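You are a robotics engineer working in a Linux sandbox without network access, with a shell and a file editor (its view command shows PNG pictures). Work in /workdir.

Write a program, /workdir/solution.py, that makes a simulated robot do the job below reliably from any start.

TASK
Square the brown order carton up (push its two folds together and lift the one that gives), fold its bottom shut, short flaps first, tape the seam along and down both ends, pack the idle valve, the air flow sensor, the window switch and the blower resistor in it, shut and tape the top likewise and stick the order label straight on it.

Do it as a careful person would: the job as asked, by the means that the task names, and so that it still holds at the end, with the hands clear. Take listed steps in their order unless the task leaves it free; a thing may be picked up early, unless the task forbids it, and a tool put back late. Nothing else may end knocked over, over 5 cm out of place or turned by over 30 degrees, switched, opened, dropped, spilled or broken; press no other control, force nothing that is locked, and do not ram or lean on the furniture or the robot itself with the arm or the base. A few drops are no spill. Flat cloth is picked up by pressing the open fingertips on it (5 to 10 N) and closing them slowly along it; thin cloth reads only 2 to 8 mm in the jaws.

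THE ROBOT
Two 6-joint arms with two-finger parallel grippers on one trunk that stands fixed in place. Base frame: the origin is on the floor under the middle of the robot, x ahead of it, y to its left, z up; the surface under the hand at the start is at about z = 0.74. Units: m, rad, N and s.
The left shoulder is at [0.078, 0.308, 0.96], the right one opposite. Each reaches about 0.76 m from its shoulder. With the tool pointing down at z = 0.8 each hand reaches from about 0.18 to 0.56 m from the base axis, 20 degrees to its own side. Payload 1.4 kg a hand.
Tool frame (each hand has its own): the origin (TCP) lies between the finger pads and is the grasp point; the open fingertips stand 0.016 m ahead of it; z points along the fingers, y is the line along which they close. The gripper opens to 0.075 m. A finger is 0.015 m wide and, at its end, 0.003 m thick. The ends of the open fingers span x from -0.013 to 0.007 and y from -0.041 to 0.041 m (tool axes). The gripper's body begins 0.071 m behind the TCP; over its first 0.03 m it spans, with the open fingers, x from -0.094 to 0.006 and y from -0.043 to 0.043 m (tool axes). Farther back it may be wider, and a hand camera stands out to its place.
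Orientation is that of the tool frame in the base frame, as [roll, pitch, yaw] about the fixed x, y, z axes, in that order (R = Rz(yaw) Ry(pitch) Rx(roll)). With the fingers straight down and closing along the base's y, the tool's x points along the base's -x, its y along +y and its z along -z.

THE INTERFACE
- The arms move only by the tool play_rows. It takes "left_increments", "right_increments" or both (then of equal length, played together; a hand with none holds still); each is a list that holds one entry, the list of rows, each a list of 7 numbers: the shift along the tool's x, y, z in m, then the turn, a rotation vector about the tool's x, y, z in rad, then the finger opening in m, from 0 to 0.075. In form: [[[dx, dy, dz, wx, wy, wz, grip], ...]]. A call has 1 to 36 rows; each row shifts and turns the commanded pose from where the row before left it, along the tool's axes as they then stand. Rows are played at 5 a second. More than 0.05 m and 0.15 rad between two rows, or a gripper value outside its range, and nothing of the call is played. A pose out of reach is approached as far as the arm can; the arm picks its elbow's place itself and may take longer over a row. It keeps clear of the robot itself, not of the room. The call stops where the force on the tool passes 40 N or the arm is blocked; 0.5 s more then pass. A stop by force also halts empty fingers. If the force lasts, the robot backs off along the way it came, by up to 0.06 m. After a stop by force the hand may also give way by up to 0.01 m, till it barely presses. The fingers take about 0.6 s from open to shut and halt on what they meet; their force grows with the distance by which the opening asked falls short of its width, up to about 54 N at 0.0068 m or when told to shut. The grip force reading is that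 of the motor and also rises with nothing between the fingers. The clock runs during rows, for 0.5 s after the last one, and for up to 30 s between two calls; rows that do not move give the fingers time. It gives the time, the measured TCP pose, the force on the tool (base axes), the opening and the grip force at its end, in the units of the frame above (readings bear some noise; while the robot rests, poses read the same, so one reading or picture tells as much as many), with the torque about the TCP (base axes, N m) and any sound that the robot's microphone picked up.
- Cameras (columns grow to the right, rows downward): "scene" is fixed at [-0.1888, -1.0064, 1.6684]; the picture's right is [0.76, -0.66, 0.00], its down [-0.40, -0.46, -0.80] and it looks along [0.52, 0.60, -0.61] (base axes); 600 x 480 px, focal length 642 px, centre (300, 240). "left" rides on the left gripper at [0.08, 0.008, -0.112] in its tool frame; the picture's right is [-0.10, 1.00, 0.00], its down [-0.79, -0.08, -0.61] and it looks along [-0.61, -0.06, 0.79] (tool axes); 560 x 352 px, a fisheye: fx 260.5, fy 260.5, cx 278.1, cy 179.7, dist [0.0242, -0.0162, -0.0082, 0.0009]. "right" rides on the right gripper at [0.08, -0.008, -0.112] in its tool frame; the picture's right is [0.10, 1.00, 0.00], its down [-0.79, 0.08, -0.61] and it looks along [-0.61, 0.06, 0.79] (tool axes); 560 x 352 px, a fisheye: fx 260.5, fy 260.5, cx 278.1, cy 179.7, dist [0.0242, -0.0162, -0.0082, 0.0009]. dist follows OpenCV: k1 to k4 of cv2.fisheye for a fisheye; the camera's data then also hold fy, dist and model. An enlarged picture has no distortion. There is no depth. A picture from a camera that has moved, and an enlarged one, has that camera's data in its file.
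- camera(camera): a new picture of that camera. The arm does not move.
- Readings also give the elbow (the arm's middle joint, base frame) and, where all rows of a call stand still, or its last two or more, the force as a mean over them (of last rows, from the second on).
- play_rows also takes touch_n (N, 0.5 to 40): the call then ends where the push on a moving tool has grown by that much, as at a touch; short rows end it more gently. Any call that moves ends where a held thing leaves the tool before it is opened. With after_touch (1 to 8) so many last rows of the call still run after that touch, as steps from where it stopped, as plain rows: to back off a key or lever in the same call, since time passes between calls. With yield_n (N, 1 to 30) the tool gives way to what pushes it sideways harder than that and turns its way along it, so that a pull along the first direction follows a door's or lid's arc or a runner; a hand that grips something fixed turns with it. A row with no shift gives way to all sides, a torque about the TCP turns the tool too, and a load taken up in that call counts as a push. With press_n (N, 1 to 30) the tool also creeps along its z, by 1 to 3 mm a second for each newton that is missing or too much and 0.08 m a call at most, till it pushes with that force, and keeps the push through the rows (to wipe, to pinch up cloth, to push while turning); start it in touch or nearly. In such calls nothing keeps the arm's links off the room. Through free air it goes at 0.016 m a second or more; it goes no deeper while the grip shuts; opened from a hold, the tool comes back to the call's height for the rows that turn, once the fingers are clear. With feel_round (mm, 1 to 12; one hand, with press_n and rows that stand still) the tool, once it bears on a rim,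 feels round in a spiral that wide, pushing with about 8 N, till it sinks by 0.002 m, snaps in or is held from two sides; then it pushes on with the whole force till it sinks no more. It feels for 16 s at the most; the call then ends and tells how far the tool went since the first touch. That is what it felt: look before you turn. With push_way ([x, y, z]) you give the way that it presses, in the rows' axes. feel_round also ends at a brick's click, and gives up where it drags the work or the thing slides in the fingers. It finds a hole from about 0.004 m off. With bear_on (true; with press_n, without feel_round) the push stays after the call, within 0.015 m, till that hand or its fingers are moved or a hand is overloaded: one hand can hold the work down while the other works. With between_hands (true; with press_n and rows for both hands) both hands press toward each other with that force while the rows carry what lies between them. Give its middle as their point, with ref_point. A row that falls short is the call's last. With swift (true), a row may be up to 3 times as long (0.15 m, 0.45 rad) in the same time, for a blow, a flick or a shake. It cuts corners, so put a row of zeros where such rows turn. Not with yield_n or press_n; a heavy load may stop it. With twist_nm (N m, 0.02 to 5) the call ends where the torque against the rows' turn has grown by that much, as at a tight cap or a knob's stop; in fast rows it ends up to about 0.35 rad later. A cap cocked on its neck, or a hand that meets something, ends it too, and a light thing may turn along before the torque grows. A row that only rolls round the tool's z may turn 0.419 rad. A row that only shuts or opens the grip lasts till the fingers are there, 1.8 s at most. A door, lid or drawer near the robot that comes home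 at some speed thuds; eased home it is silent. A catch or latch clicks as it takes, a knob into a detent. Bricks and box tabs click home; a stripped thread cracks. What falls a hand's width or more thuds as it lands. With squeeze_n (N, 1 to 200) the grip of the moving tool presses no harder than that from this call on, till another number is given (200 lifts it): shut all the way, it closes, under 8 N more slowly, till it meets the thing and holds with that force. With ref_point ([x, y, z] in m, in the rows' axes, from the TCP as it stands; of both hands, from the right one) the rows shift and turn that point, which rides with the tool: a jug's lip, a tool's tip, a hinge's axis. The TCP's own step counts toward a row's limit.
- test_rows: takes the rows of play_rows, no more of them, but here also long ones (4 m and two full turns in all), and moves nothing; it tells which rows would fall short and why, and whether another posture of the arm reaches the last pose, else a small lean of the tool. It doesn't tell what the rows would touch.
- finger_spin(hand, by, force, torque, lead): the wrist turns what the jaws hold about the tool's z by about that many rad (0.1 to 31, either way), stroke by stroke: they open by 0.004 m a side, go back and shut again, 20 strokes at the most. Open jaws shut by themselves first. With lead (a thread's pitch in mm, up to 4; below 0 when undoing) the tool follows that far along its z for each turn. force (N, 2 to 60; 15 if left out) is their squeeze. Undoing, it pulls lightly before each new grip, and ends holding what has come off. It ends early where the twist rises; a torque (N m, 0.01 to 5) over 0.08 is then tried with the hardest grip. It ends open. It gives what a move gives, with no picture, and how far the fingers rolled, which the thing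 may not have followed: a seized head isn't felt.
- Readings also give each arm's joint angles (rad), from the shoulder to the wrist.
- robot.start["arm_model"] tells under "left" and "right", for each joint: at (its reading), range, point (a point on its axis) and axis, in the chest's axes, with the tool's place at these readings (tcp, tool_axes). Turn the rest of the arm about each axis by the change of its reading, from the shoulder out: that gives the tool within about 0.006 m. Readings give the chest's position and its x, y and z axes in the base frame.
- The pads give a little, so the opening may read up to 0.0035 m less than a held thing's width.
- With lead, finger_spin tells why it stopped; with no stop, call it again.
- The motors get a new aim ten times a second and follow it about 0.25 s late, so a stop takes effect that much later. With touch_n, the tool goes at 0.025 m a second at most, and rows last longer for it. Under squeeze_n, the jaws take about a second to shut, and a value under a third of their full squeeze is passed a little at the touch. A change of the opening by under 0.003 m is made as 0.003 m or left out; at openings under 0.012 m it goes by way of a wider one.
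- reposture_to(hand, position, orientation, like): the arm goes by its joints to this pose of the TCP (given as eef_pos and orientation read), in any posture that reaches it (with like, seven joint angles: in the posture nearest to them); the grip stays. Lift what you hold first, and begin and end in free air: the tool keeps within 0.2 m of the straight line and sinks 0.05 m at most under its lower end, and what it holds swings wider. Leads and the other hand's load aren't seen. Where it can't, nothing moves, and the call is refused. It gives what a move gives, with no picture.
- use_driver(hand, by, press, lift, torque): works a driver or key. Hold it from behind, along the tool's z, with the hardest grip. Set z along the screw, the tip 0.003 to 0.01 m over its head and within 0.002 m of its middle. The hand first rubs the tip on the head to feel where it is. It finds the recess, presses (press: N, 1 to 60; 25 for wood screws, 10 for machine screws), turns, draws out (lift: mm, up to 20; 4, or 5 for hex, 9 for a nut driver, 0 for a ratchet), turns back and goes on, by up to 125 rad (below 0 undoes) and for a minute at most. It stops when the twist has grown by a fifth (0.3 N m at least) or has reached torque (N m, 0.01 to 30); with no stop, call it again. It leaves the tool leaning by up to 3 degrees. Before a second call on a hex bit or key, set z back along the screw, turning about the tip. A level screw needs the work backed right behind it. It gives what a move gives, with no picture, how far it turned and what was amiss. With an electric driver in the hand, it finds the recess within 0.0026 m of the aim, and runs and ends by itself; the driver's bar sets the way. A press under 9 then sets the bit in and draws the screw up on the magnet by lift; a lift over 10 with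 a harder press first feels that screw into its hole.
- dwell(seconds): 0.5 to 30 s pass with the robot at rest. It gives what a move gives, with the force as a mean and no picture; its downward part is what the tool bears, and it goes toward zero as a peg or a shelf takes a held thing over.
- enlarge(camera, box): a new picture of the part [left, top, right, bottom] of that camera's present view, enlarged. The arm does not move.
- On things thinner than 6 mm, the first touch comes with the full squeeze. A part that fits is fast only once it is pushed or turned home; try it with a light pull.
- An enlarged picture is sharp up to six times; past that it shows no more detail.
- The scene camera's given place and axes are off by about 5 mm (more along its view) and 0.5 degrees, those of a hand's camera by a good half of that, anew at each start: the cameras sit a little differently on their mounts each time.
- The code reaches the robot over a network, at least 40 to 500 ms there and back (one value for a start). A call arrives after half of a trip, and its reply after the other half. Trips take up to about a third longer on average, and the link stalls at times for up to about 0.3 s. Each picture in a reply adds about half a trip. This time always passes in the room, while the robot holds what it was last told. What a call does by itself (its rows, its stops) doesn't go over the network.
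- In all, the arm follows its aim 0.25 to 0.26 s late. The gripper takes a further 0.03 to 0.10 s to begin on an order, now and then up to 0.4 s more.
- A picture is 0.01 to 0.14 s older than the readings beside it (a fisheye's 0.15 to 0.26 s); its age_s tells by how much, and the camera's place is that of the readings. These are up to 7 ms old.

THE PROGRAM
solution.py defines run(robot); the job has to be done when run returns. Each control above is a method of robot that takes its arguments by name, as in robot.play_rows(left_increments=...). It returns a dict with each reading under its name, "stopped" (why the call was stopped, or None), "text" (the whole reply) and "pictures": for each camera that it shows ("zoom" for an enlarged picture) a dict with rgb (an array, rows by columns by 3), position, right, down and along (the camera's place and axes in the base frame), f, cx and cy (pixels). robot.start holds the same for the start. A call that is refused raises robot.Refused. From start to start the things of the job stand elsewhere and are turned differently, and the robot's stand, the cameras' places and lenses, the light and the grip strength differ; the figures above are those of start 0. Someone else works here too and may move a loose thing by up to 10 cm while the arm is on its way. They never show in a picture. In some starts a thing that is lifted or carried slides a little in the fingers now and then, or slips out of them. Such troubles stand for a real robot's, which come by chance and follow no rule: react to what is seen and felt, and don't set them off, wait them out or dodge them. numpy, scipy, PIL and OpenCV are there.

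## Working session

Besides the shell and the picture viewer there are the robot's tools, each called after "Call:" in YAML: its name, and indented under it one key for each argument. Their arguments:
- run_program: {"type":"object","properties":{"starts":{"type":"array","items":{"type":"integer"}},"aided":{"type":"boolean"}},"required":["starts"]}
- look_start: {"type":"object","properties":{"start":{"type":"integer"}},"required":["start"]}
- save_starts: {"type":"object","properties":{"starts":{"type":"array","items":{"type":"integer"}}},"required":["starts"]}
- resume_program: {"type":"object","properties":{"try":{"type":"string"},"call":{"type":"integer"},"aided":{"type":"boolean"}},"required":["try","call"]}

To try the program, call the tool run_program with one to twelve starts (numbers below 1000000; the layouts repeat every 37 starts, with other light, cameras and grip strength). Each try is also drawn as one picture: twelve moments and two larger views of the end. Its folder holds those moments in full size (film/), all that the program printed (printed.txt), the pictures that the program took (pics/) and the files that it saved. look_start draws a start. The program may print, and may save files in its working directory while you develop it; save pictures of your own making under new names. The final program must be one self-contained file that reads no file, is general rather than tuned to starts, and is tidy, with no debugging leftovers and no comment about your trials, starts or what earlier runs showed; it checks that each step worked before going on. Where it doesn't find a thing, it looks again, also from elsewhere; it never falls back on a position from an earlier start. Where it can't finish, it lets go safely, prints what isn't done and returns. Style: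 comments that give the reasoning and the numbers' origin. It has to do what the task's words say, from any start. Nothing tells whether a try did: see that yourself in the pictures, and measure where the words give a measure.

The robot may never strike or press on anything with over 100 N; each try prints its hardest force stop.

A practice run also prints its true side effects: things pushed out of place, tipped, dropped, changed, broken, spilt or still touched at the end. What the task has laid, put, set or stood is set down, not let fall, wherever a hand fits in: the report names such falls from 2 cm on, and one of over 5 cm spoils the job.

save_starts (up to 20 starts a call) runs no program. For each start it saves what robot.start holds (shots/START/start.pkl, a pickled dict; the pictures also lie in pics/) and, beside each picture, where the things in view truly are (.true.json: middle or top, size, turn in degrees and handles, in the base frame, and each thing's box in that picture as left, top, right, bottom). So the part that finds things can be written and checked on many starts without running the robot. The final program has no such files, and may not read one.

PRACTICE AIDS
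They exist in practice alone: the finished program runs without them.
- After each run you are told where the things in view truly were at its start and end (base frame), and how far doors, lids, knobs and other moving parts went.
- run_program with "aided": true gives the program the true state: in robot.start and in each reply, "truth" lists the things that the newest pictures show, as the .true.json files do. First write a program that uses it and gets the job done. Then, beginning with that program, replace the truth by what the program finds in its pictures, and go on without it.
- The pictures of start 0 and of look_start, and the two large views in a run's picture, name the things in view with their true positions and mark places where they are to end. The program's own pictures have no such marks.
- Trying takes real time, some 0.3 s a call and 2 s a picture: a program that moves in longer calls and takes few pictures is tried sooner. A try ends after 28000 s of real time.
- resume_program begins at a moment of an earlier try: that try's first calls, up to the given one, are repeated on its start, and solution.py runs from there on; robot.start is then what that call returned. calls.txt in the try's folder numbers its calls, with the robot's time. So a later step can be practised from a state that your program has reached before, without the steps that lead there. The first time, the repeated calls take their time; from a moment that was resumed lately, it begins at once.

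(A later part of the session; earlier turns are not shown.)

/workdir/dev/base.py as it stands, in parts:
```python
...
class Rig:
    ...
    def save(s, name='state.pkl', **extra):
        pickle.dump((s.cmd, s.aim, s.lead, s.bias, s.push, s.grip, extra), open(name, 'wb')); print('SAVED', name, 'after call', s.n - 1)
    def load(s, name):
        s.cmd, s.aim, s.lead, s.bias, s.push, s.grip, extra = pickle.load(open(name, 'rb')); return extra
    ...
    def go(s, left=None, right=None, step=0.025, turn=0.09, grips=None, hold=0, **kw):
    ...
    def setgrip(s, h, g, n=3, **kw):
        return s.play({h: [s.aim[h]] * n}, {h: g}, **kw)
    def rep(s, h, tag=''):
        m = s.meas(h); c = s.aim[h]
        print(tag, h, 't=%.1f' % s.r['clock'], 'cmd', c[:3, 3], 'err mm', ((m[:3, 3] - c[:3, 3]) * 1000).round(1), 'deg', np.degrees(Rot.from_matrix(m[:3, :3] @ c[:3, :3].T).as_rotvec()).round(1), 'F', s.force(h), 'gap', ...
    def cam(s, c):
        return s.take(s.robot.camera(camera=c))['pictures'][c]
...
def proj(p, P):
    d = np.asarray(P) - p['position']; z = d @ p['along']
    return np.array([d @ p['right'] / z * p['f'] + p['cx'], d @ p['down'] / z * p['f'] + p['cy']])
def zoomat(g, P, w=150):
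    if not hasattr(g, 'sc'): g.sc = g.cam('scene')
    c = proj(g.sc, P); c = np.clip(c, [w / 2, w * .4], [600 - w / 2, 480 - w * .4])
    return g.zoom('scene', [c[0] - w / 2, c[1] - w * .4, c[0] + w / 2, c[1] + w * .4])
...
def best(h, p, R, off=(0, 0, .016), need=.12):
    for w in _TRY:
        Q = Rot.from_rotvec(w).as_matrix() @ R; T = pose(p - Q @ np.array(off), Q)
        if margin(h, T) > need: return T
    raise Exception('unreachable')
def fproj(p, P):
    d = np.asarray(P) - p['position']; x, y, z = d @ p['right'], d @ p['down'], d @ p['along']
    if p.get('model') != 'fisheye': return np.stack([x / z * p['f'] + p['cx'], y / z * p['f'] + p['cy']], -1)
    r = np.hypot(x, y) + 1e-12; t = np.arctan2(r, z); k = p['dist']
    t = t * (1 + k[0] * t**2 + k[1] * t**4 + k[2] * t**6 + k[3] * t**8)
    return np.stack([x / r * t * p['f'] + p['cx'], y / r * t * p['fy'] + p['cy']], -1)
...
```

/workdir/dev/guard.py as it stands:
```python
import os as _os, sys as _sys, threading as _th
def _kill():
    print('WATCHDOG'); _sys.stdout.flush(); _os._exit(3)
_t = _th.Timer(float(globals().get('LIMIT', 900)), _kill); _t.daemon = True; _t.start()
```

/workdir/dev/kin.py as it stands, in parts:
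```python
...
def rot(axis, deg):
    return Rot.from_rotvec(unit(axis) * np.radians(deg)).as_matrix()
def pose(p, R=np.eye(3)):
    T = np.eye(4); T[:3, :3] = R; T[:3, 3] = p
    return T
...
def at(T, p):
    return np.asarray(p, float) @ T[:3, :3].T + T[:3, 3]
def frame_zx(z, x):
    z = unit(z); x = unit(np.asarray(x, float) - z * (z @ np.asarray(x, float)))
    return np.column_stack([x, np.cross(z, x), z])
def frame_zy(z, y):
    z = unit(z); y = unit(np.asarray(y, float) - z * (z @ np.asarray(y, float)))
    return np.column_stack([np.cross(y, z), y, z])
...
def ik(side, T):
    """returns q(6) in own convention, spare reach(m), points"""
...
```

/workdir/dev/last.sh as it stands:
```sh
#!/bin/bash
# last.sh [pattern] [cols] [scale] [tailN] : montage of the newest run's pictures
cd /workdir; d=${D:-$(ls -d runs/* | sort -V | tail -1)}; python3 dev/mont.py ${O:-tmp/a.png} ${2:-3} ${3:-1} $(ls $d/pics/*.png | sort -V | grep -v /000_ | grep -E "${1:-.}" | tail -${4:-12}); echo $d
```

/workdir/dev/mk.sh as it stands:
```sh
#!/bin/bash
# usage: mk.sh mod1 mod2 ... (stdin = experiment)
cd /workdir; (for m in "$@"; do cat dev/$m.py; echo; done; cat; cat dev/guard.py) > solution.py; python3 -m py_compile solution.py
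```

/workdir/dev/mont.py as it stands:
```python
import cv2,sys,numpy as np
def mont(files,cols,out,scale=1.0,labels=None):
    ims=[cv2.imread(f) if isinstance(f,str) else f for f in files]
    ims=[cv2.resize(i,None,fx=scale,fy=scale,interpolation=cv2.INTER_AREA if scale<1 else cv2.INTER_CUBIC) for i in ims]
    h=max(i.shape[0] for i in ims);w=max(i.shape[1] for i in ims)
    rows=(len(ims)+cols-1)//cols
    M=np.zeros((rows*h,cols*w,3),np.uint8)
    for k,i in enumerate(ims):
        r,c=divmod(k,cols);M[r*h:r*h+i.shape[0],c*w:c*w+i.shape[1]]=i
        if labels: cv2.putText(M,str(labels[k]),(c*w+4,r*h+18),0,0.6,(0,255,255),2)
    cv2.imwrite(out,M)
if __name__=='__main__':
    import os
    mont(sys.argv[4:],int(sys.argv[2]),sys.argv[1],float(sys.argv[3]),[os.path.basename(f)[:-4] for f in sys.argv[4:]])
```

Call:
run_program:
  starts: [12]
  aided: true

```text
start 12: the program crashed; ended at 0 s after 0 calls; force stops 0; side effects: none; picture: runs/018_start12/film.png
truly, at the start (base frame, m): idle valve middle [0.483, 0.214, 0.759], turned 80.0 degrees; brown order carton inside top [0.418, 0.004, 0.829], turned -80.0 degrees; air flow sensor middle [0.234, 0.353, 0.754], turned 81.0 degrees; window switch middle [0.346, 0.389, 0.756], turned 45.0 degrees; blower resistor middle [0.275, 0.27, 0.756], turned 174.0 degrees; order label middle [0.566, 0.279, 0.816], turned -80.0 degrees; brown order carton front bottom flap middle [0.37, -0.005, 0.743], turned to 0.0 degrees (shut 90.0, open 0.0); brown order carton left bottom flap middle [0.367, 0.03, 0.749], turned to 0.0 degrees (shut 90.0, open 0.0); brown order carton back bottom flap middle [0.4, -0.172, 0.752], turned to 0.0 degrees (shut 90.0, open 0.0); brown order carton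 left wall middle [0.456, 0.046, 0.749], turned to 2.0 degrees (shut 90.0, open 0.0); brown order carton right bottom flap middle [0.41, -0.206, 0.746], turned to -0.0 degrees (shut 90.0, open 0.0); brown order carton back wall middle [0.492, -0.155, 0.752], turned to 178.0 degrees (shut 90.0, open 0.0); brown order carton right wall middle [0.498, -0.19, 0.746], turned to 2.0 degrees (shut 90.0, open 0.0); brown order carton left top flap middle [0.544, 0.062, 0.749], turned to 0.0 degrees (shut 90.0, open 0.0); brown order carton front top flap middle [0.554, 0.028, 0.743], turned to 0.0 degrees (shut 90.0, open 0.0); label feeder middle [0.592, 0.284, 0.778], turned -80.0 degrees
truly, at the end (base frame, m): idle valve middle [0.483, 0.214, 0.759], turned 80.0 degrees; brown order carton inside top [0.418, 0.004, 0.829], turned -80.0 degrees; air flow sensor middle [0.234, 0.353, 0.754], turned 81.0 degrees; window switch middle [0.346, 0.389, 0.756], turned 45.0 degrees; blower resistor middle [0.275, 0.27, 0.756], turned 174.0 degrees; order label middle [0.566, 0.279, 0.816], turned -80.0 degrees; brown order carton front bottom flap middle [0.37, -0.005, 0.743], turned to 0.0 degrees (shut 90.0, open 0.0); brown order carton left bottom flap middle [0.367, 0.03, 0.749], turned to 0.0 degrees (shut 90.0, open 0.0); brown order carton back bottom flap middle [0.4, -0.172, 0.752], turned to 0.0 degrees (shut 90.0, open 0.0); brown order carton left wall middle [0.456, 0.046, 0.749], turned to 2.0 degrees (shut 90.0, open 0.0); brown order carton right bottom flap middle [0.41, -0.206, 0.746], turned to -0.0 degrees (shut 90.0, open 0.0); brown order carton back wall middle [0.492, -0.155, 0.752], turned to 178.0 degrees (shut 90.0, open 0.0); brown order carton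 right wall middle [0.498, -0.19, 0.746], turned to 2.0 degrees (shut 90.0, open 0.0); brown order carton left top flap middle [0.544, 0.062, 0.749], turned to 0.0 degrees (shut 90.0, open 0.0); brown order carton front top flap middle [0.554, 0.028, 0.743], turned to 0.0 degrees (shut 90.0, open 0.0); label feeder middle [0.592, 0.284, 0.778], turned -80.0 degrees
truly, parts that move: brown order carton front bottom flap turns from 90 (shut) to 0 (open) degrees: 0 at the start, 0 to 0 on the way, 0 at the end; brown order carton left bottom flap turns from 90 (shut) to 0 (open) degrees: 0 at the start, 0 to 0 on the way, 0 at the end; brown order carton back bottom flap turns from 90 (shut) to 0 (open) degrees: 0 at the start, 0 to 0 on the way, 0 at the end; brown order carton left wall turns from 90 (shut) to 0 (open) degrees: 2 at the start, 2 to 2 on the way, 2 at the end; brown order carton right bottom flap turns from 90 (shut) to 0 (open) degrees: -0 at the start, -0 to -0 on the way, -0 at the end; brown order carton back wall turns from 90 (shut) to 0 (open) degrees: 178 at the start, 178 to 178 on the way, 178 at the end; brown order carton right wall turns from 90 (shut) to 0 (open) degrees: 2 at the start, 2 to 2 on the way, 2 at the end; brown order carton left top flap turns from 90 (shut) to 0 (open) degrees: 0 at the start, 0 to 0 on the way, 0 at the end
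Traceback (most recent call last):
  File "solution.py", line 209, in run
    g.go(right=best('right',at(G,cp),R,(.08,-.008,-.112)),hold=3)
               ~~~~^^^^^^^^^^^^^^^^^^^^^^^^^^^^^^^^^^^^^^
  File "solution.py", line 194, in best
    raise Exception('unreachable')
Exception: unreachable
```

```bash
cd /workdir && dev/last.sh zoom 3 1 6
```

```text
runs/018_start12Traceback (most recent call last):
  File "/workdir/dev/mont.py", line 14, in <module>
    mont(sys.argv[4:],int(sys.argv[2]),sys.argv[1],float(sys.argv[3]),[os.path.basename(f)[:-4] for f in sys.argv[4:]])
    ~~~~^^^^^^^^^^^^^^^^^^^^^^^^^^^^^^^^^^^^^^^^^^^^^^^^^^^^^^^^^^^^^^^^^^^^^^^^^^^^^^^^^^^^^^^^^^^^^^^^^^^^^^^^^^^^^^^
  File "/workdir/dev/mont.py", line 5, in mont
    h=max(i.shape[0] for i in ims);w=max(i.shape[1] for i in ims)
ValueError: max() iterable argument is empty
```

View /workdir/tmp/a.png

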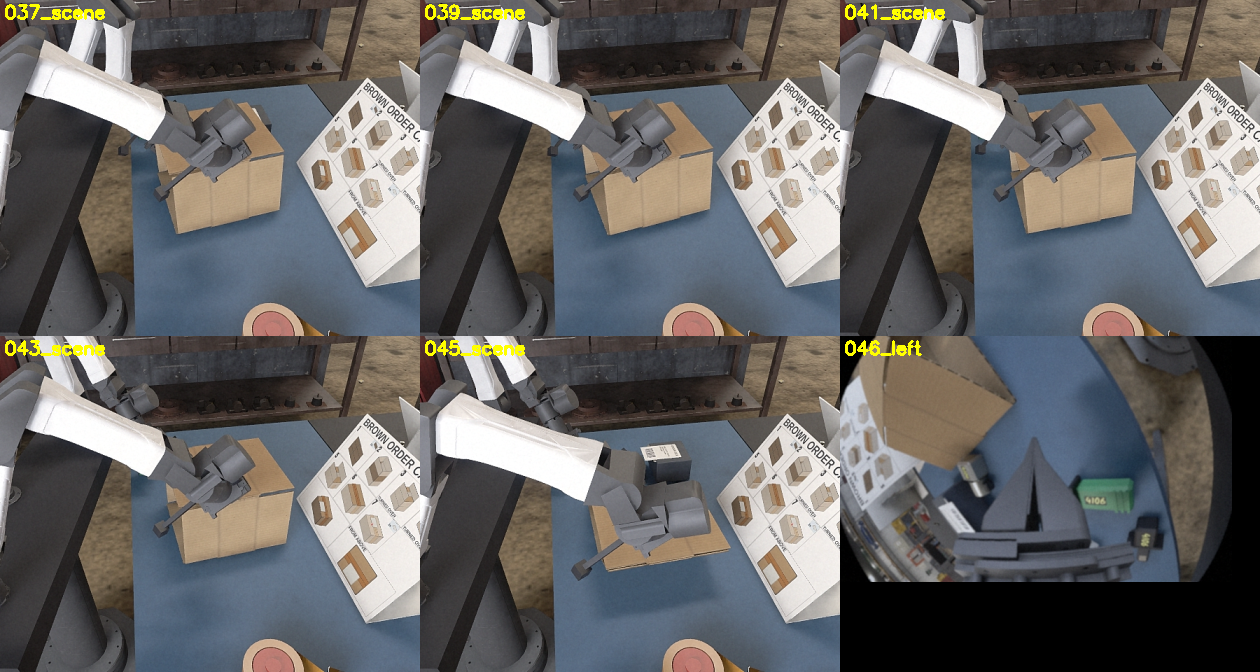

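```bash
cd /workdir && cat > dev/off.py <<'E'
import sys,pickle,json,cv2,glob
sys.path.insert(0,'/workdir/dev')
from mont import mont
for _m in ('kin','base'): exec(open('/workdir/dev/%s.py'%_m).read())
def loadpic(f):
    p=json.load(open(f[:-3]+'json'));p['rgb']=cv2.imread(f)[...,::-1].copy()
    for k in ('position','right','down','along'): p[k]=np.array(p[k])
    return p
def rect(p,T,xr,yr,r,grid=.02):
    B,A=np.meshgrid(np.arange(yr[1],yr[0],-r),np.arange(*xr,r),indexing='ij')
    uv=fproj(p,at(T,np.stack([A,B,A*0],-1))).astype('f')
    o=cv2.remap(p['rgb'][...,::-1].copy(),uv[...,0],uv[...,1],cv2.INTER_CUBIC)
    if grid:
        for a in np.arange(*yr,grid):
            y=int((yr[1]-a)/r);cv2.line(o,(0,y),(o.shape[1],y),(0,255,255),1);cv2.putText(o,'%d'%round(a*100),(0,y-2),0,.4,(255,255,255))
        for a in np.arange(*xr,grid):
            y=int((a-xr[0])/r);cv2.line(o,(y,0),(y,o.shape[0]),(0,255,255),1);cv2.putText(o,'%d'%round(a*100),(y+2,o.shape[0]-4),0,.4,(255,255,255))
    return o
E
python3 - <<'E'
exec(open('/workdir/dev/off.py').read())
p=loadpic('runs/003_start0/pics/007_zoom.png')
def back(p,u,v,z):
    d=p['along']+p['right']*(u-p['cx'])/p['f']+p['down']*(v-p['cy'])/p['f'];return p['position']+d*(z-p['position'][2])/d[2]
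c=back(p,278,151,.794);a=back(p,103,403,.788);b=back(p,250,258,.788);yaw=np.degrees(np.arctan2(*(b-a)[1::-1]));print(c,a,b,yaw)
i1=rect(p,pose(c,rot(Z,yaw)),(-.2,.16),(-.1,.08),.0004)
p=loadpic('shots/2/pics/000_scene.png')
i2=rect(p,pose([0.353,-0.604,0.80],rot(Z,15)),(-.18,.18),(-.08,.1),.0004)
p=loadpic('runs/004_start2/pics/011_right.png')
i3=rect(p,pose([0.353,-0.604,0.80],rot(Z,15)),(-.18,.18),(-.08,.1),.0004)
p=loadpic('runs/004_start2/pics/014_right.png')
i4=rect(p,pose([0.353,-0.604,0.80],rot(Z,15)),(-.18,.18),(-.08,.1),.0004)
mont([i1,i2,i3,i4],2,'tmp/a.png')
E
```

```text
[ 0.5745 -0.5982  0.794 ] [ 0.3911 -0.639   0.788 ] [ 0.5117 -0.6301  0.788 ] 4.227362765292241
```

View /workdir/tmp/a.png

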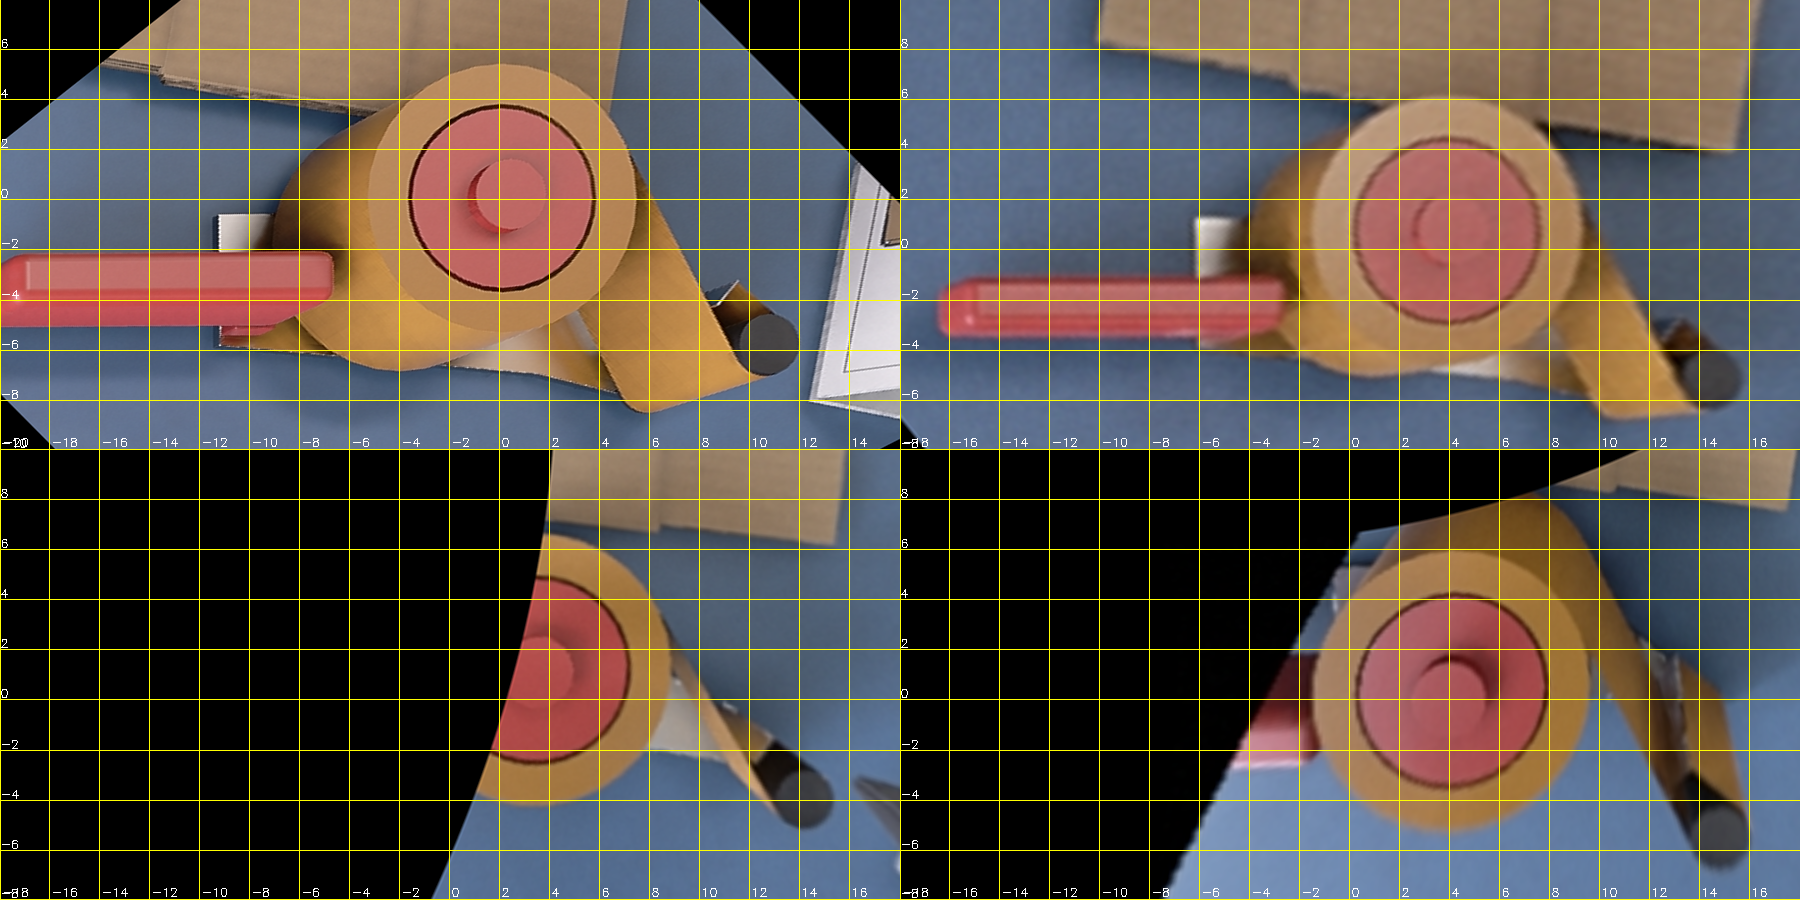

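```bash
cd /workdir && cat > dev/x_gun.py <<'E'
ROLLER=np.array([.141,-.050,0])
def gun_pose(roller,t,alpha):
    a=np.radians(alpha); n=-Z*np.cos(a)-t*np.sin(a); R=frame_zx(np.cross(Z,t),n)
    return pose(roller-R@ROLLER,R)
def grasp_T(beta,x=-.05,z=-.003):
    b=np.radians(beta); return pose([x,-.0175,z],frame_zy([np.cos(b),0,-np.sin(b)],Y))
E
python3 - <<'E'
exec(open('/workdir/dev/off.py').read());exec(open('/workdir/dev/x_gun.py').read())
G=pose([0.554,-0.42,0.77],rot(Z,20))
for b in (35,45,60):
    print(b,np.degrees(ik('right',G@grasp_T(b))[0]).round())
    for az in (-110,-130,-150,-170):
        t=rot(Z,az)@X
        print('  ',az,[(al,np.degrees(ik('right',gun_pose(np.array([.5,-.1,.77]),t,al)@grasp_T(b))[0][2:]).round()) for al in (0,20,50)])
E
dev/mk.sh kin base x_gun <<'E'
def run(robot):
    g=Rig(robot)
    G=pose([0.554,-0.42,0.77],rot(Z,20)); H=grasp_T(40); T=G@H
    g.go(right=[pose([0,0,.1])@T],left=best('left',np.array([.42,.09,.85]),frame_zy([1,-1,-2.5],X+Y)),grips={'right':.05})
    g.go(right=T,left=pose([0,0,-.1])@g.aim['left'],step=.01);g.rep('right');g.cam('right')
    g.setgrip('right',0,6);g.rep('right')
    g.go(right=pose([0,0,.12])@T,left=g.aim['left'],push={'left':-10*Z},step=.01,hold=3);g.rep('right');g.cam('right');print(g.truth['red tape gun'],g.r['right_wrist_torque'])
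    t=rot(Z,-130)@X
    g.go(right=gun_pose(np.array([.55,-.08,.83]),t,35)@H,hold=3);g.rep('right');g.cam('right');print(g.truth['red tape gun'],g.r['right_wrist_torque'])
    g.cam('scene');g.cam('left');zoomat(g,[.5,-.1,.88],250)
    g.save()
E
```

```text
35 [-29.  42. 115. -21.  38. -33.]
   -110 [(0, array([ 14., 121.,  21.,  33.])), (20, array([ 14., 119.,  32.,  16.])), (50, array([ 14., 123.,  49., -19.]))]
   -130 [(0, array([ 14., 116.,  28.,  49.])), (20, array([ 14., 109.,  38.,  36.])), (50, array([87., 67., 57., 10.]))]
   -150 [(0, array([ 14., 108.,  33.,  67.])), (20, array([69., 69., 40., 61.])), (50, array([125.,  16.,  55.,  52.]))]
   -170 [(0, array([17., 96., 35., 89.])), (20, array([95., 42., 35., 89.])), (50, array([149., -21.,  36.,  89.]))]
45 [-26.  42. 108.  -4.  31. -36.]
   -110 [(0, array([ 14., 128.,  25.,  28.])), (20, array([ 14., 127.,  34.,   9.])), (50, array([ 14., 132.,  46., -27.]))]
   -130 [(0, array([ 14., 121.,  34.,  43.])), (20, array([ 14., 117.,  43.,  28.])), (50, array([70., 88., 58., -5.]))]
   -150 [(0, array([ 14., 111.,  41.,  62.])), (20, array([61., 78., 48., 54.])), (50, array([114.,  32.,  63.,  39.]))]
   -170 [(0, array([30., 89., 45., 86.])), (20, array([94., 41., 46., 85.])), (50, array([145., -21.,  49.,  85.]))]
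60 [-22.  45.  93.  18.  20. -38.]
   -110 [(0, array([ 14., 138.,  31.,  20.])), (20, array([ 14., 139.,  35.,  -1.])), (50, array([ 14., 143.,  40., -37.]))]
   -130 [(0, array([ 14., 132.,  43.,  32.])), (20, array([ 14., 131.,  48.,  13.])), (50, array([ 38., 122.,  55., -24.]))]
   -150 [(0, array([ 14., 120.,  53.,  51.])), (20, array([ 40., 101.,  59.,  38.])), (50, array([93., 69., 69.,  9.]))]
   -170 [(0, array([35., 87., 60., 80.])), (20, array([91., 43., 62., 79.])), (50, array([136., -16.,  66.,  78.]))]
```

Call:
run_program:
  starts: [12]
  aided: true

```text
start 12: the program ran to its end; ended at 18 s after 12 calls; force stops 0; side effects: wj carton left bottom is still touched; wj tape gun is still touched; picture: runs/019_start12/film.png
truly, at the start (base frame, m): idle valve middle [0.483, 0.214, 0.759], turned 80.0 degrees; brown order carton inside top [0.418, 0.004, 0.829], turned -80.0 degrees; air flow sensor middle [0.234, 0.353, 0.754], turned 81.0 degrees; window switch middle [0.346, 0.389, 0.756], turned 45.0 degrees; blower resistor middle [0.275, 0.27, 0.756], turned 174.0 degrees; order label middle [0.566, 0.279, 0.816], turned -80.0 degrees; brown order carton front bottom flap middle [0.37, -0.005, 0.743], turned to 0.0 degrees (shut 90.0, open 0.0); brown order carton left bottom flap middle [0.367, 0.03, 0.749], turned to 0.0 degrees (shut 90.0, open 0.0); brown order carton back bottom flap middle [0.4, -0.172, 0.752], turned to 0.0 degrees (shut 90.0, open 0.0); brown order carton left wall middle [0.456, 0.046, 0.749], turned to 2.0 degrees (shut 90.0, open 0.0); brown order carton right bottom flap middle [0.41, -0.206, 0.746], turned to -0.0 degrees (shut 90.0, open 0.0); brown order carton back wall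 middle [0.492, -0.155, 0.752], turned to 178.0 degrees (shut 90.0, open 0.0); brown order carton right wall middle [0.498, -0.19, 0.746], turned to 2.0 degrees (shut 90.0, open 0.0); brown order carton left top flap middle [0.544, 0.062, 0.749], turned to 0.0 degrees (shut 90.0, open 0.0); brown order carton front top flap middle [0.554, 0.028, 0.743], turned to 0.0 degrees (shut 90.0, open 0.0); label feeder middle [0.592, 0.284, 0.778], turned -80.0 degrees
truly, at the end (base frame, m): brown order carton middle [0.463, 0.01, 0.743], turned -80.0 degrees; idle valve middle [0.483, 0.214, 0.759], turned 80.0 degrees; brown order carton inside top [0.419, 0.002, 0.829], turned -80.0 degrees; air flow sensor middle [0.234, 0.353, 0.754], turned 81.0 degrees; window switch middle [0.346, 0.389, 0.756], turned 45.0 degrees; blower resistor middle [0.275, 0.27, 0.756], turned 174.0 degrees; order label middle [0.566, 0.279, 0.816], turned -80.0 degrees; brown order carton left wall middle [0.457, 0.045, 0.749], turned to 2.0 degrees (shut 90.0, open 0.0); red tape gun middle [0.57, -0.121, 0.896], turned 32.0 degrees; brown order carton left bottom flap middle [0.368, 0.029, 0.749], turned to 0.2 degrees (shut 90.0, open 0.0); brown order carton front bottom flap middle [0.37, -0.007, 0.743], turned to -0.0 degrees (shut 90.0, open 0.0); brown order carton left top flap middle [0.545, 0.06, 0.749], turned to 0.0 degrees (shut 90.0, open 0.0); brown order carton front top flap middle [0.555, 0.027, 0.743], turned to -0.0 degrees (shut 90.0, open 0.0); brown order carton back wall middle [0.493, -0.157, 0.752], turned to 178.0 degrees (shut 90.0, open 0.0); brown order carton back top flap middle [0.585, -0.141, 0.752], turned to 0.5 degrees (shut 90.0, open 0.0); brown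 order carton right wall middle [0.499, -0.192, 0.746], turned to 2.0 degrees (shut 90.0, open 0.0)
truly, parts that move: brown order carton front bottom flap turns from 90 (shut) to 0 (open) degrees: 0 at the start, 0 to 0 on the way, -0 at the end; brown order carton left bottom flap turns from 90 (shut) to 0 (open) degrees: 0 at the start, 0 to 0.3 on the way, 0.2 at the end; brown order carton back bottom flap turns from 90 (shut) to 0 (open) degrees: 0 at the start, 0 to 0 on the way, 0 at the end; brown order carton left wall turns from 90 (shut) to 0 (open) degrees: 2 at the start, 2 to 2 on the way, 2 at the end; brown order carton right bottom flap turns from 90 (shut) to 0 (open) degrees: -0 at the start, -0 to -0 on the way, -0 at the end; brown order carton back wall turns from 90 (shut) to 0 (open) degrees: 178 at the start, 178 to 178 on the way, 178 at the end; brown order carton right wall turns from 90 (shut) to 0 (open) degrees: 2 at the start, 2 to 2 on the way, 2 at the end; brown order carton left top flap turns from 90 (shut) to 0 (open) degrees: 0 at the start, 0 to 0 on the way, 0 at the end
 right t=7.2 cmd [ 0.513  -0.4535  0.767 ] err mm [-4.8 -0.1 -6.2] deg [ 0.4  1.1 -0.3] F [0.6 0.2 2.1] gap 0.0499 0.1
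 right t=9.4 cmd [ 0.513  -0.4535  0.767 ] err mm [-3.4 -1.  -5.3] deg [ 0.1  0.6 -0.3] F [0.7 0.2 2.8] gap 0.0218 58.4
 right t=13.0 cmd [ 0.513  -0.4535  0.887 ] err mm [-20.3   7.2 -28.8] deg [ 2.   5.5 -0.3] F [-0.3  1.6 -6.3] gap 0.0218 58.0
{'name': 'red tape gun', 'centre': [0.535, -0.412, 0.862], 'size': [0.307, 0.125, 0.058], 'yaw': 20.0, 'tilt': 5, 'foot_top_z': [0.819, 0.905], 'handles': [[0.453, -0.46, 0.867]]} [-0.11, 0.18, 0.02]
   !! margin right -0.437 (array([0.0484, 1.1984, 0.2402, 1.9727, 0.8618, 0.3934]), np.float64(-0.026797813666019632))
 right t=17.9 cmd [ 0.4944 -0.1416  1.0051] err mm [ 34.8  -5.5 -82.3] deg [ -3.5 -16.9   0.7] F [-6.9 -0.9 -3.2] gap 0.0218 58.1
{'name': 'red tape gun', 'centre': [0.57, -0.121, 0.896], 'size': [0.307, 0.125, 0.058], 'yaw': 32.0, 'tilt': 73, 'foot_top_z': [0.74, 1.052], 'handles': [[0.507, -0.168, 0.949]]} [-0.3, 0.1, 0.03]
SAVED state.pkl after call 12
```

```bash
cd /workdir && dev/last.sh . 3 1 6
```

```text
runs/019_start12
```

View /workdir/tmp/a.png

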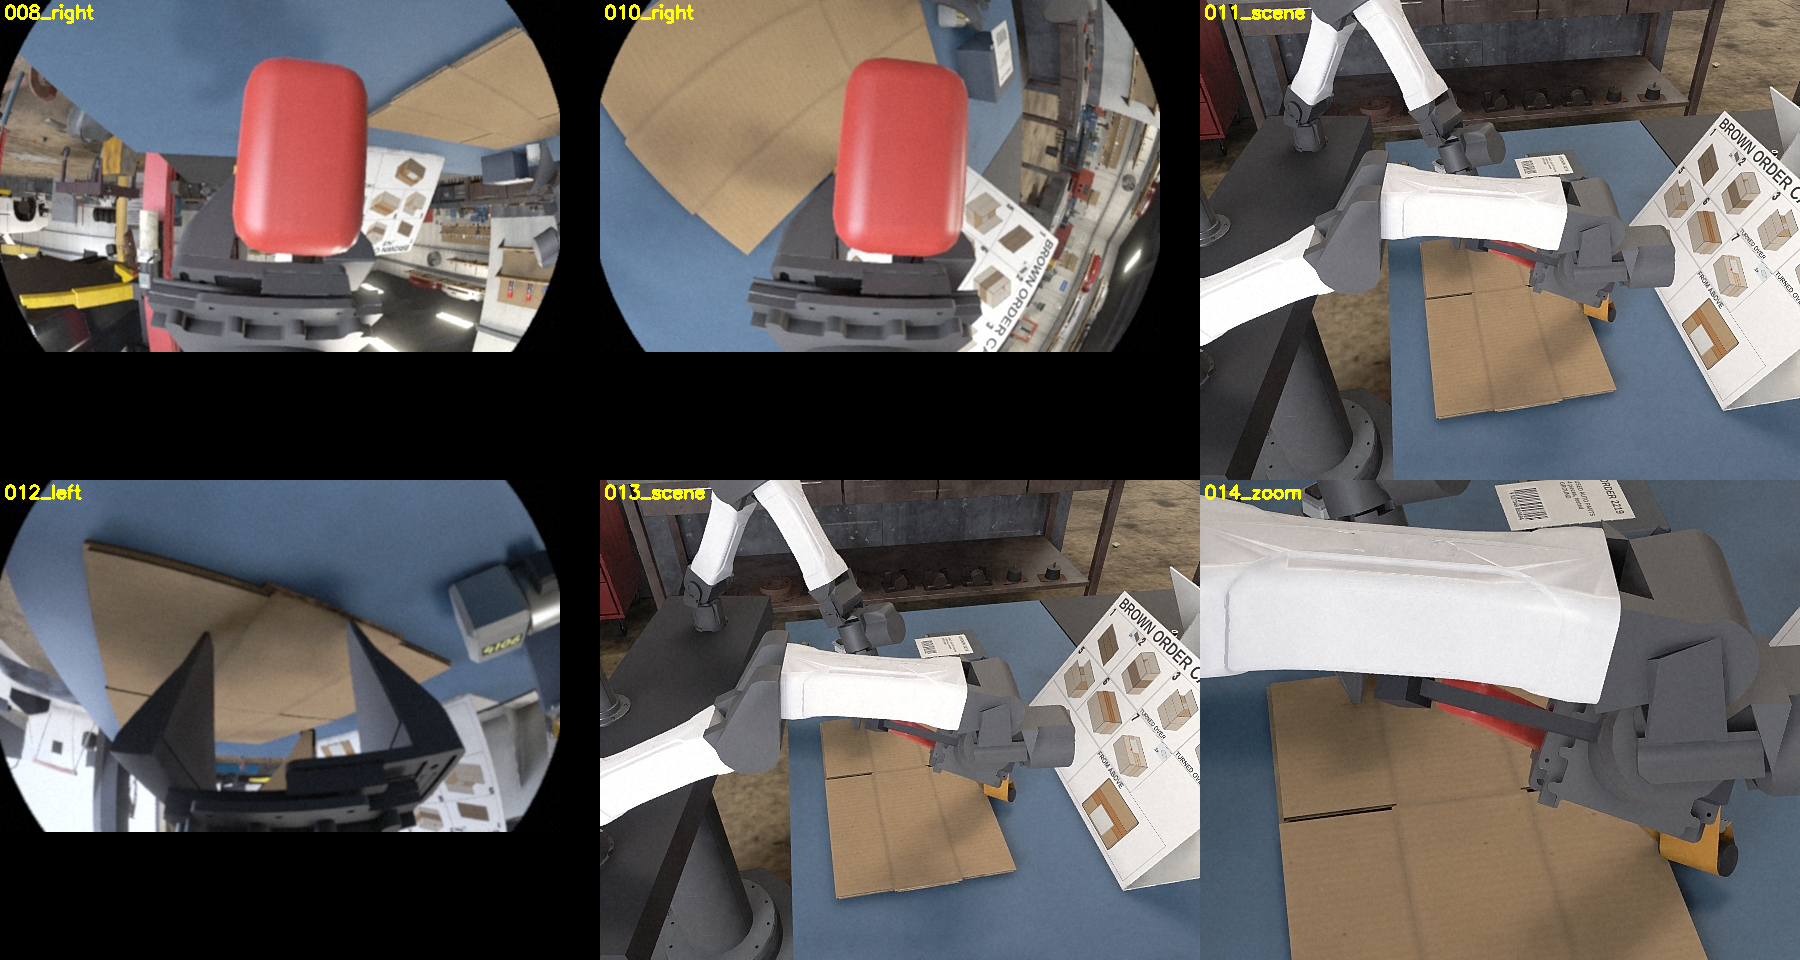

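```bash
cd /workdir && ls && ls dev runs && cat dev/mk.sh dev/guard.py && cat dev/kin.py
```

```text
__pycache__
dev
pics
runs
shots
solution.py
start0
tmp
dev:
base.py
guard.py
kin.py
last.sh
mk.sh
mont.py
off.py
x_gun.py

runs:
003_start0
004_start2
005_start12
006_start12
007_start12
008_start12
008_start15
009_start12
010_start12
011_start12
012_start12
013_start12
014_start12
015_start12
016_start12
017_start12
018_start12
019_start12
#!/bin/bash
# usage: mk.sh mod1 mod2 ... (stdin = experiment)
cd /workdir; (for m in "$@"; do cat dev/$m.py; echo; done; cat; cat dev/guard.py) > solution.py; python3 -m py_compile solution.py
import os as _os, sys as _sys, threading as _th
def _kill():
    print('WATCHDOG'); _sys.stdout.flush(); _os._exit(3)
_t = _th.Timer(float(globals().get('LIMIT', 900)), _kill); _t.daemon = True; _t.start()
import numpy as np
from scipy.spatial.transform import Rotation as Rot

def unit(v):
    v = np.asarray(v, float)
    return v / np.linalg.norm(v)
def rot(axis, deg):
    return Rot.from_rotvec(unit(axis) * np.radians(deg)).as_matrix()
def pose(p, R=np.eye(3)):
    T = np.eye(4); T[:3, :3] = R; T[:3, 3] = p
    return T
def inv(T):
    return pose(-T[:3, :3].T @ T[:3, 3], T[:3, :3].T)
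def at(T, p):
    return np.asarray(p, float) @ T[:3, :3].T + T[:3, 3]
def frame_zx(z, x):
    z = unit(z); x = unit(np.asarray(x, float) - z * (z @ np.asarray(x, float)))
    return np.column_stack([x, np.cross(z, x), z])
def frame_zy(z, y):
    z = unit(z); y = unit(np.asarray(y, float) - z * (z @ np.asarray(y, float)))
    return np.column_stack([np.cross(y, z), y, z])
X, Y, Z = np.eye(3)
def fk_model(m, q, chest=(0,0,0.96)):
    T = np.eye(4); pts=[]
    for i in range(7):
        a = np.array(m['axis'][i]); p = np.array(m['point'][i])
        if np.linalg.norm(a) < .5: continue
        pts.append(at(T,p)+chest)
        R = Rot.from_rotvec(unit(a) * (q[i] - m['at'][i])).as_matrix()
        T = T @ pose(p - R @ p, R)
    T = T @ pose(m['tcp'], np.array(m['tool_axes']).T)
    T[:3, 3] += chest
    return T,pts
UPPER, FORE, WRIST = 0.264, 0.2523, 0.074
FORE_BEND = np.arctan2(0.06, 0.245)
WRIST_IN_TOOL = np.array([-0.044, 0, -0.1663])
LO = np.array([-2.58, -1.536, 0.035, -1.536, -1.536, -2.059])
HI = np.array([2.58, 2.059, 3.054, 1.536, 1.536, 2.059])
def ik(side, T):
    """returns q(6) in own convention, spare reach(m), points"""
    base = np.array([0.06, 0.3 if side == 'left' else -0.3, 0.96])
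    W = at(T, WRIST_IN_TOOL) - base
    q1 = np.arctan2(W[1], W[0])
    er = np.array([np.cos(q1), np.sin(q1), 0]); et = np.array([-er[1], er[0], 0])
    z = T[:3, 2]
    phi = np.arctan2(z @ er, z[2]) % (2*np.pi)   # from up, toward out
    q5 = np.arcsin(np.clip(z @ et, -1, 1))
    d = np.sin(phi) * er + np.cos(phi) * Z
    x0 = np.cos(phi) * er - np.sin(phi) * Z
    q6 = np.arctan2(np.cross(x0, T[:3, 0]) @ z, x0 @ T[:3, 0])
    J4 = W - WRIST * d
    r, h = J4 @ er - 0.02, J4[2]
    D = np.hypot(r, h)
    bend = np.arccos(np.clip((D * D - UPPER ** 2 - FORE ** 2) / (2 * UPPER * FORE), -1, 1))
    q2 = np.arctan2(r, h) - np.arctan2(FORE * np.sin(bend), UPPER + FORE * np.cos(bend))
    q3 = bend + FORE_BEND
    q4 = phi - q2 - q3
    S = base + 0.02 * er
    E = S + UPPER * (np.sin(q2) * er + np.cos(q2) * Z)
    return np.array([q1, q2, q3, q4, q5, q6]), UPPER + FORE - D, np.array([S, E, J4 + base, W + base])
def margin(side, T):
    q, spare, _ = ik(side, T)
    return min(np.min(q - LO), np.min(HI - q), spare * 10)
def fk(side, q):
    base = np.array([0.06, 0.3 if side == 'left' else -0.3, 0.96])
    er = np.array([np.cos(q[0]), np.sin(q[0]), 0]); et = np.array([-er[1], er[0], 0])
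    lean = lambda a: np.sin(a) * er + np.cos(a) * Z
    phi = q[1] + q[2] + q[3]
    W = base + 0.02 * er + UPPER * lean(q[1]) + FORE * lean(q[1] + q[2] - FORE_BEND) + WRIST * lean(phi)
    z = np.cos(q[4]) * lean(phi) + np.sin(q[4]) * et
    x0 = lean(phi + np.pi / 2)
    R = frame_zx(z, np.cos(q[5]) * x0 + np.sin(q[5]) * np.cross(z, x0))
    return pose(W - R @ WRIST_IN_TOOL, R)
STIFF = np.array([80., 80, 80, 10, 10, 10])
def torques(side, T, force, moment=np.zeros(3)):
    """Joint torques that make this force at the TCP (and this moment), base axes."""
    q, _, (S, E, J4, W) = ik(side, T)
    et = np.array([-np.sin(q[0]), np.cos(q[0]), 0])
    axes = [Z, et, et, et, unit(np.cross(W - J4, et)), T[:3, 2]]
    points = [S - 0.02 * np.cross(et, Z), S, E, J4, W, W]
    return np.array([a @ (np.cross(T[:3, 3] - p, force) + moment) for a, p in zip(axes, points)])
```

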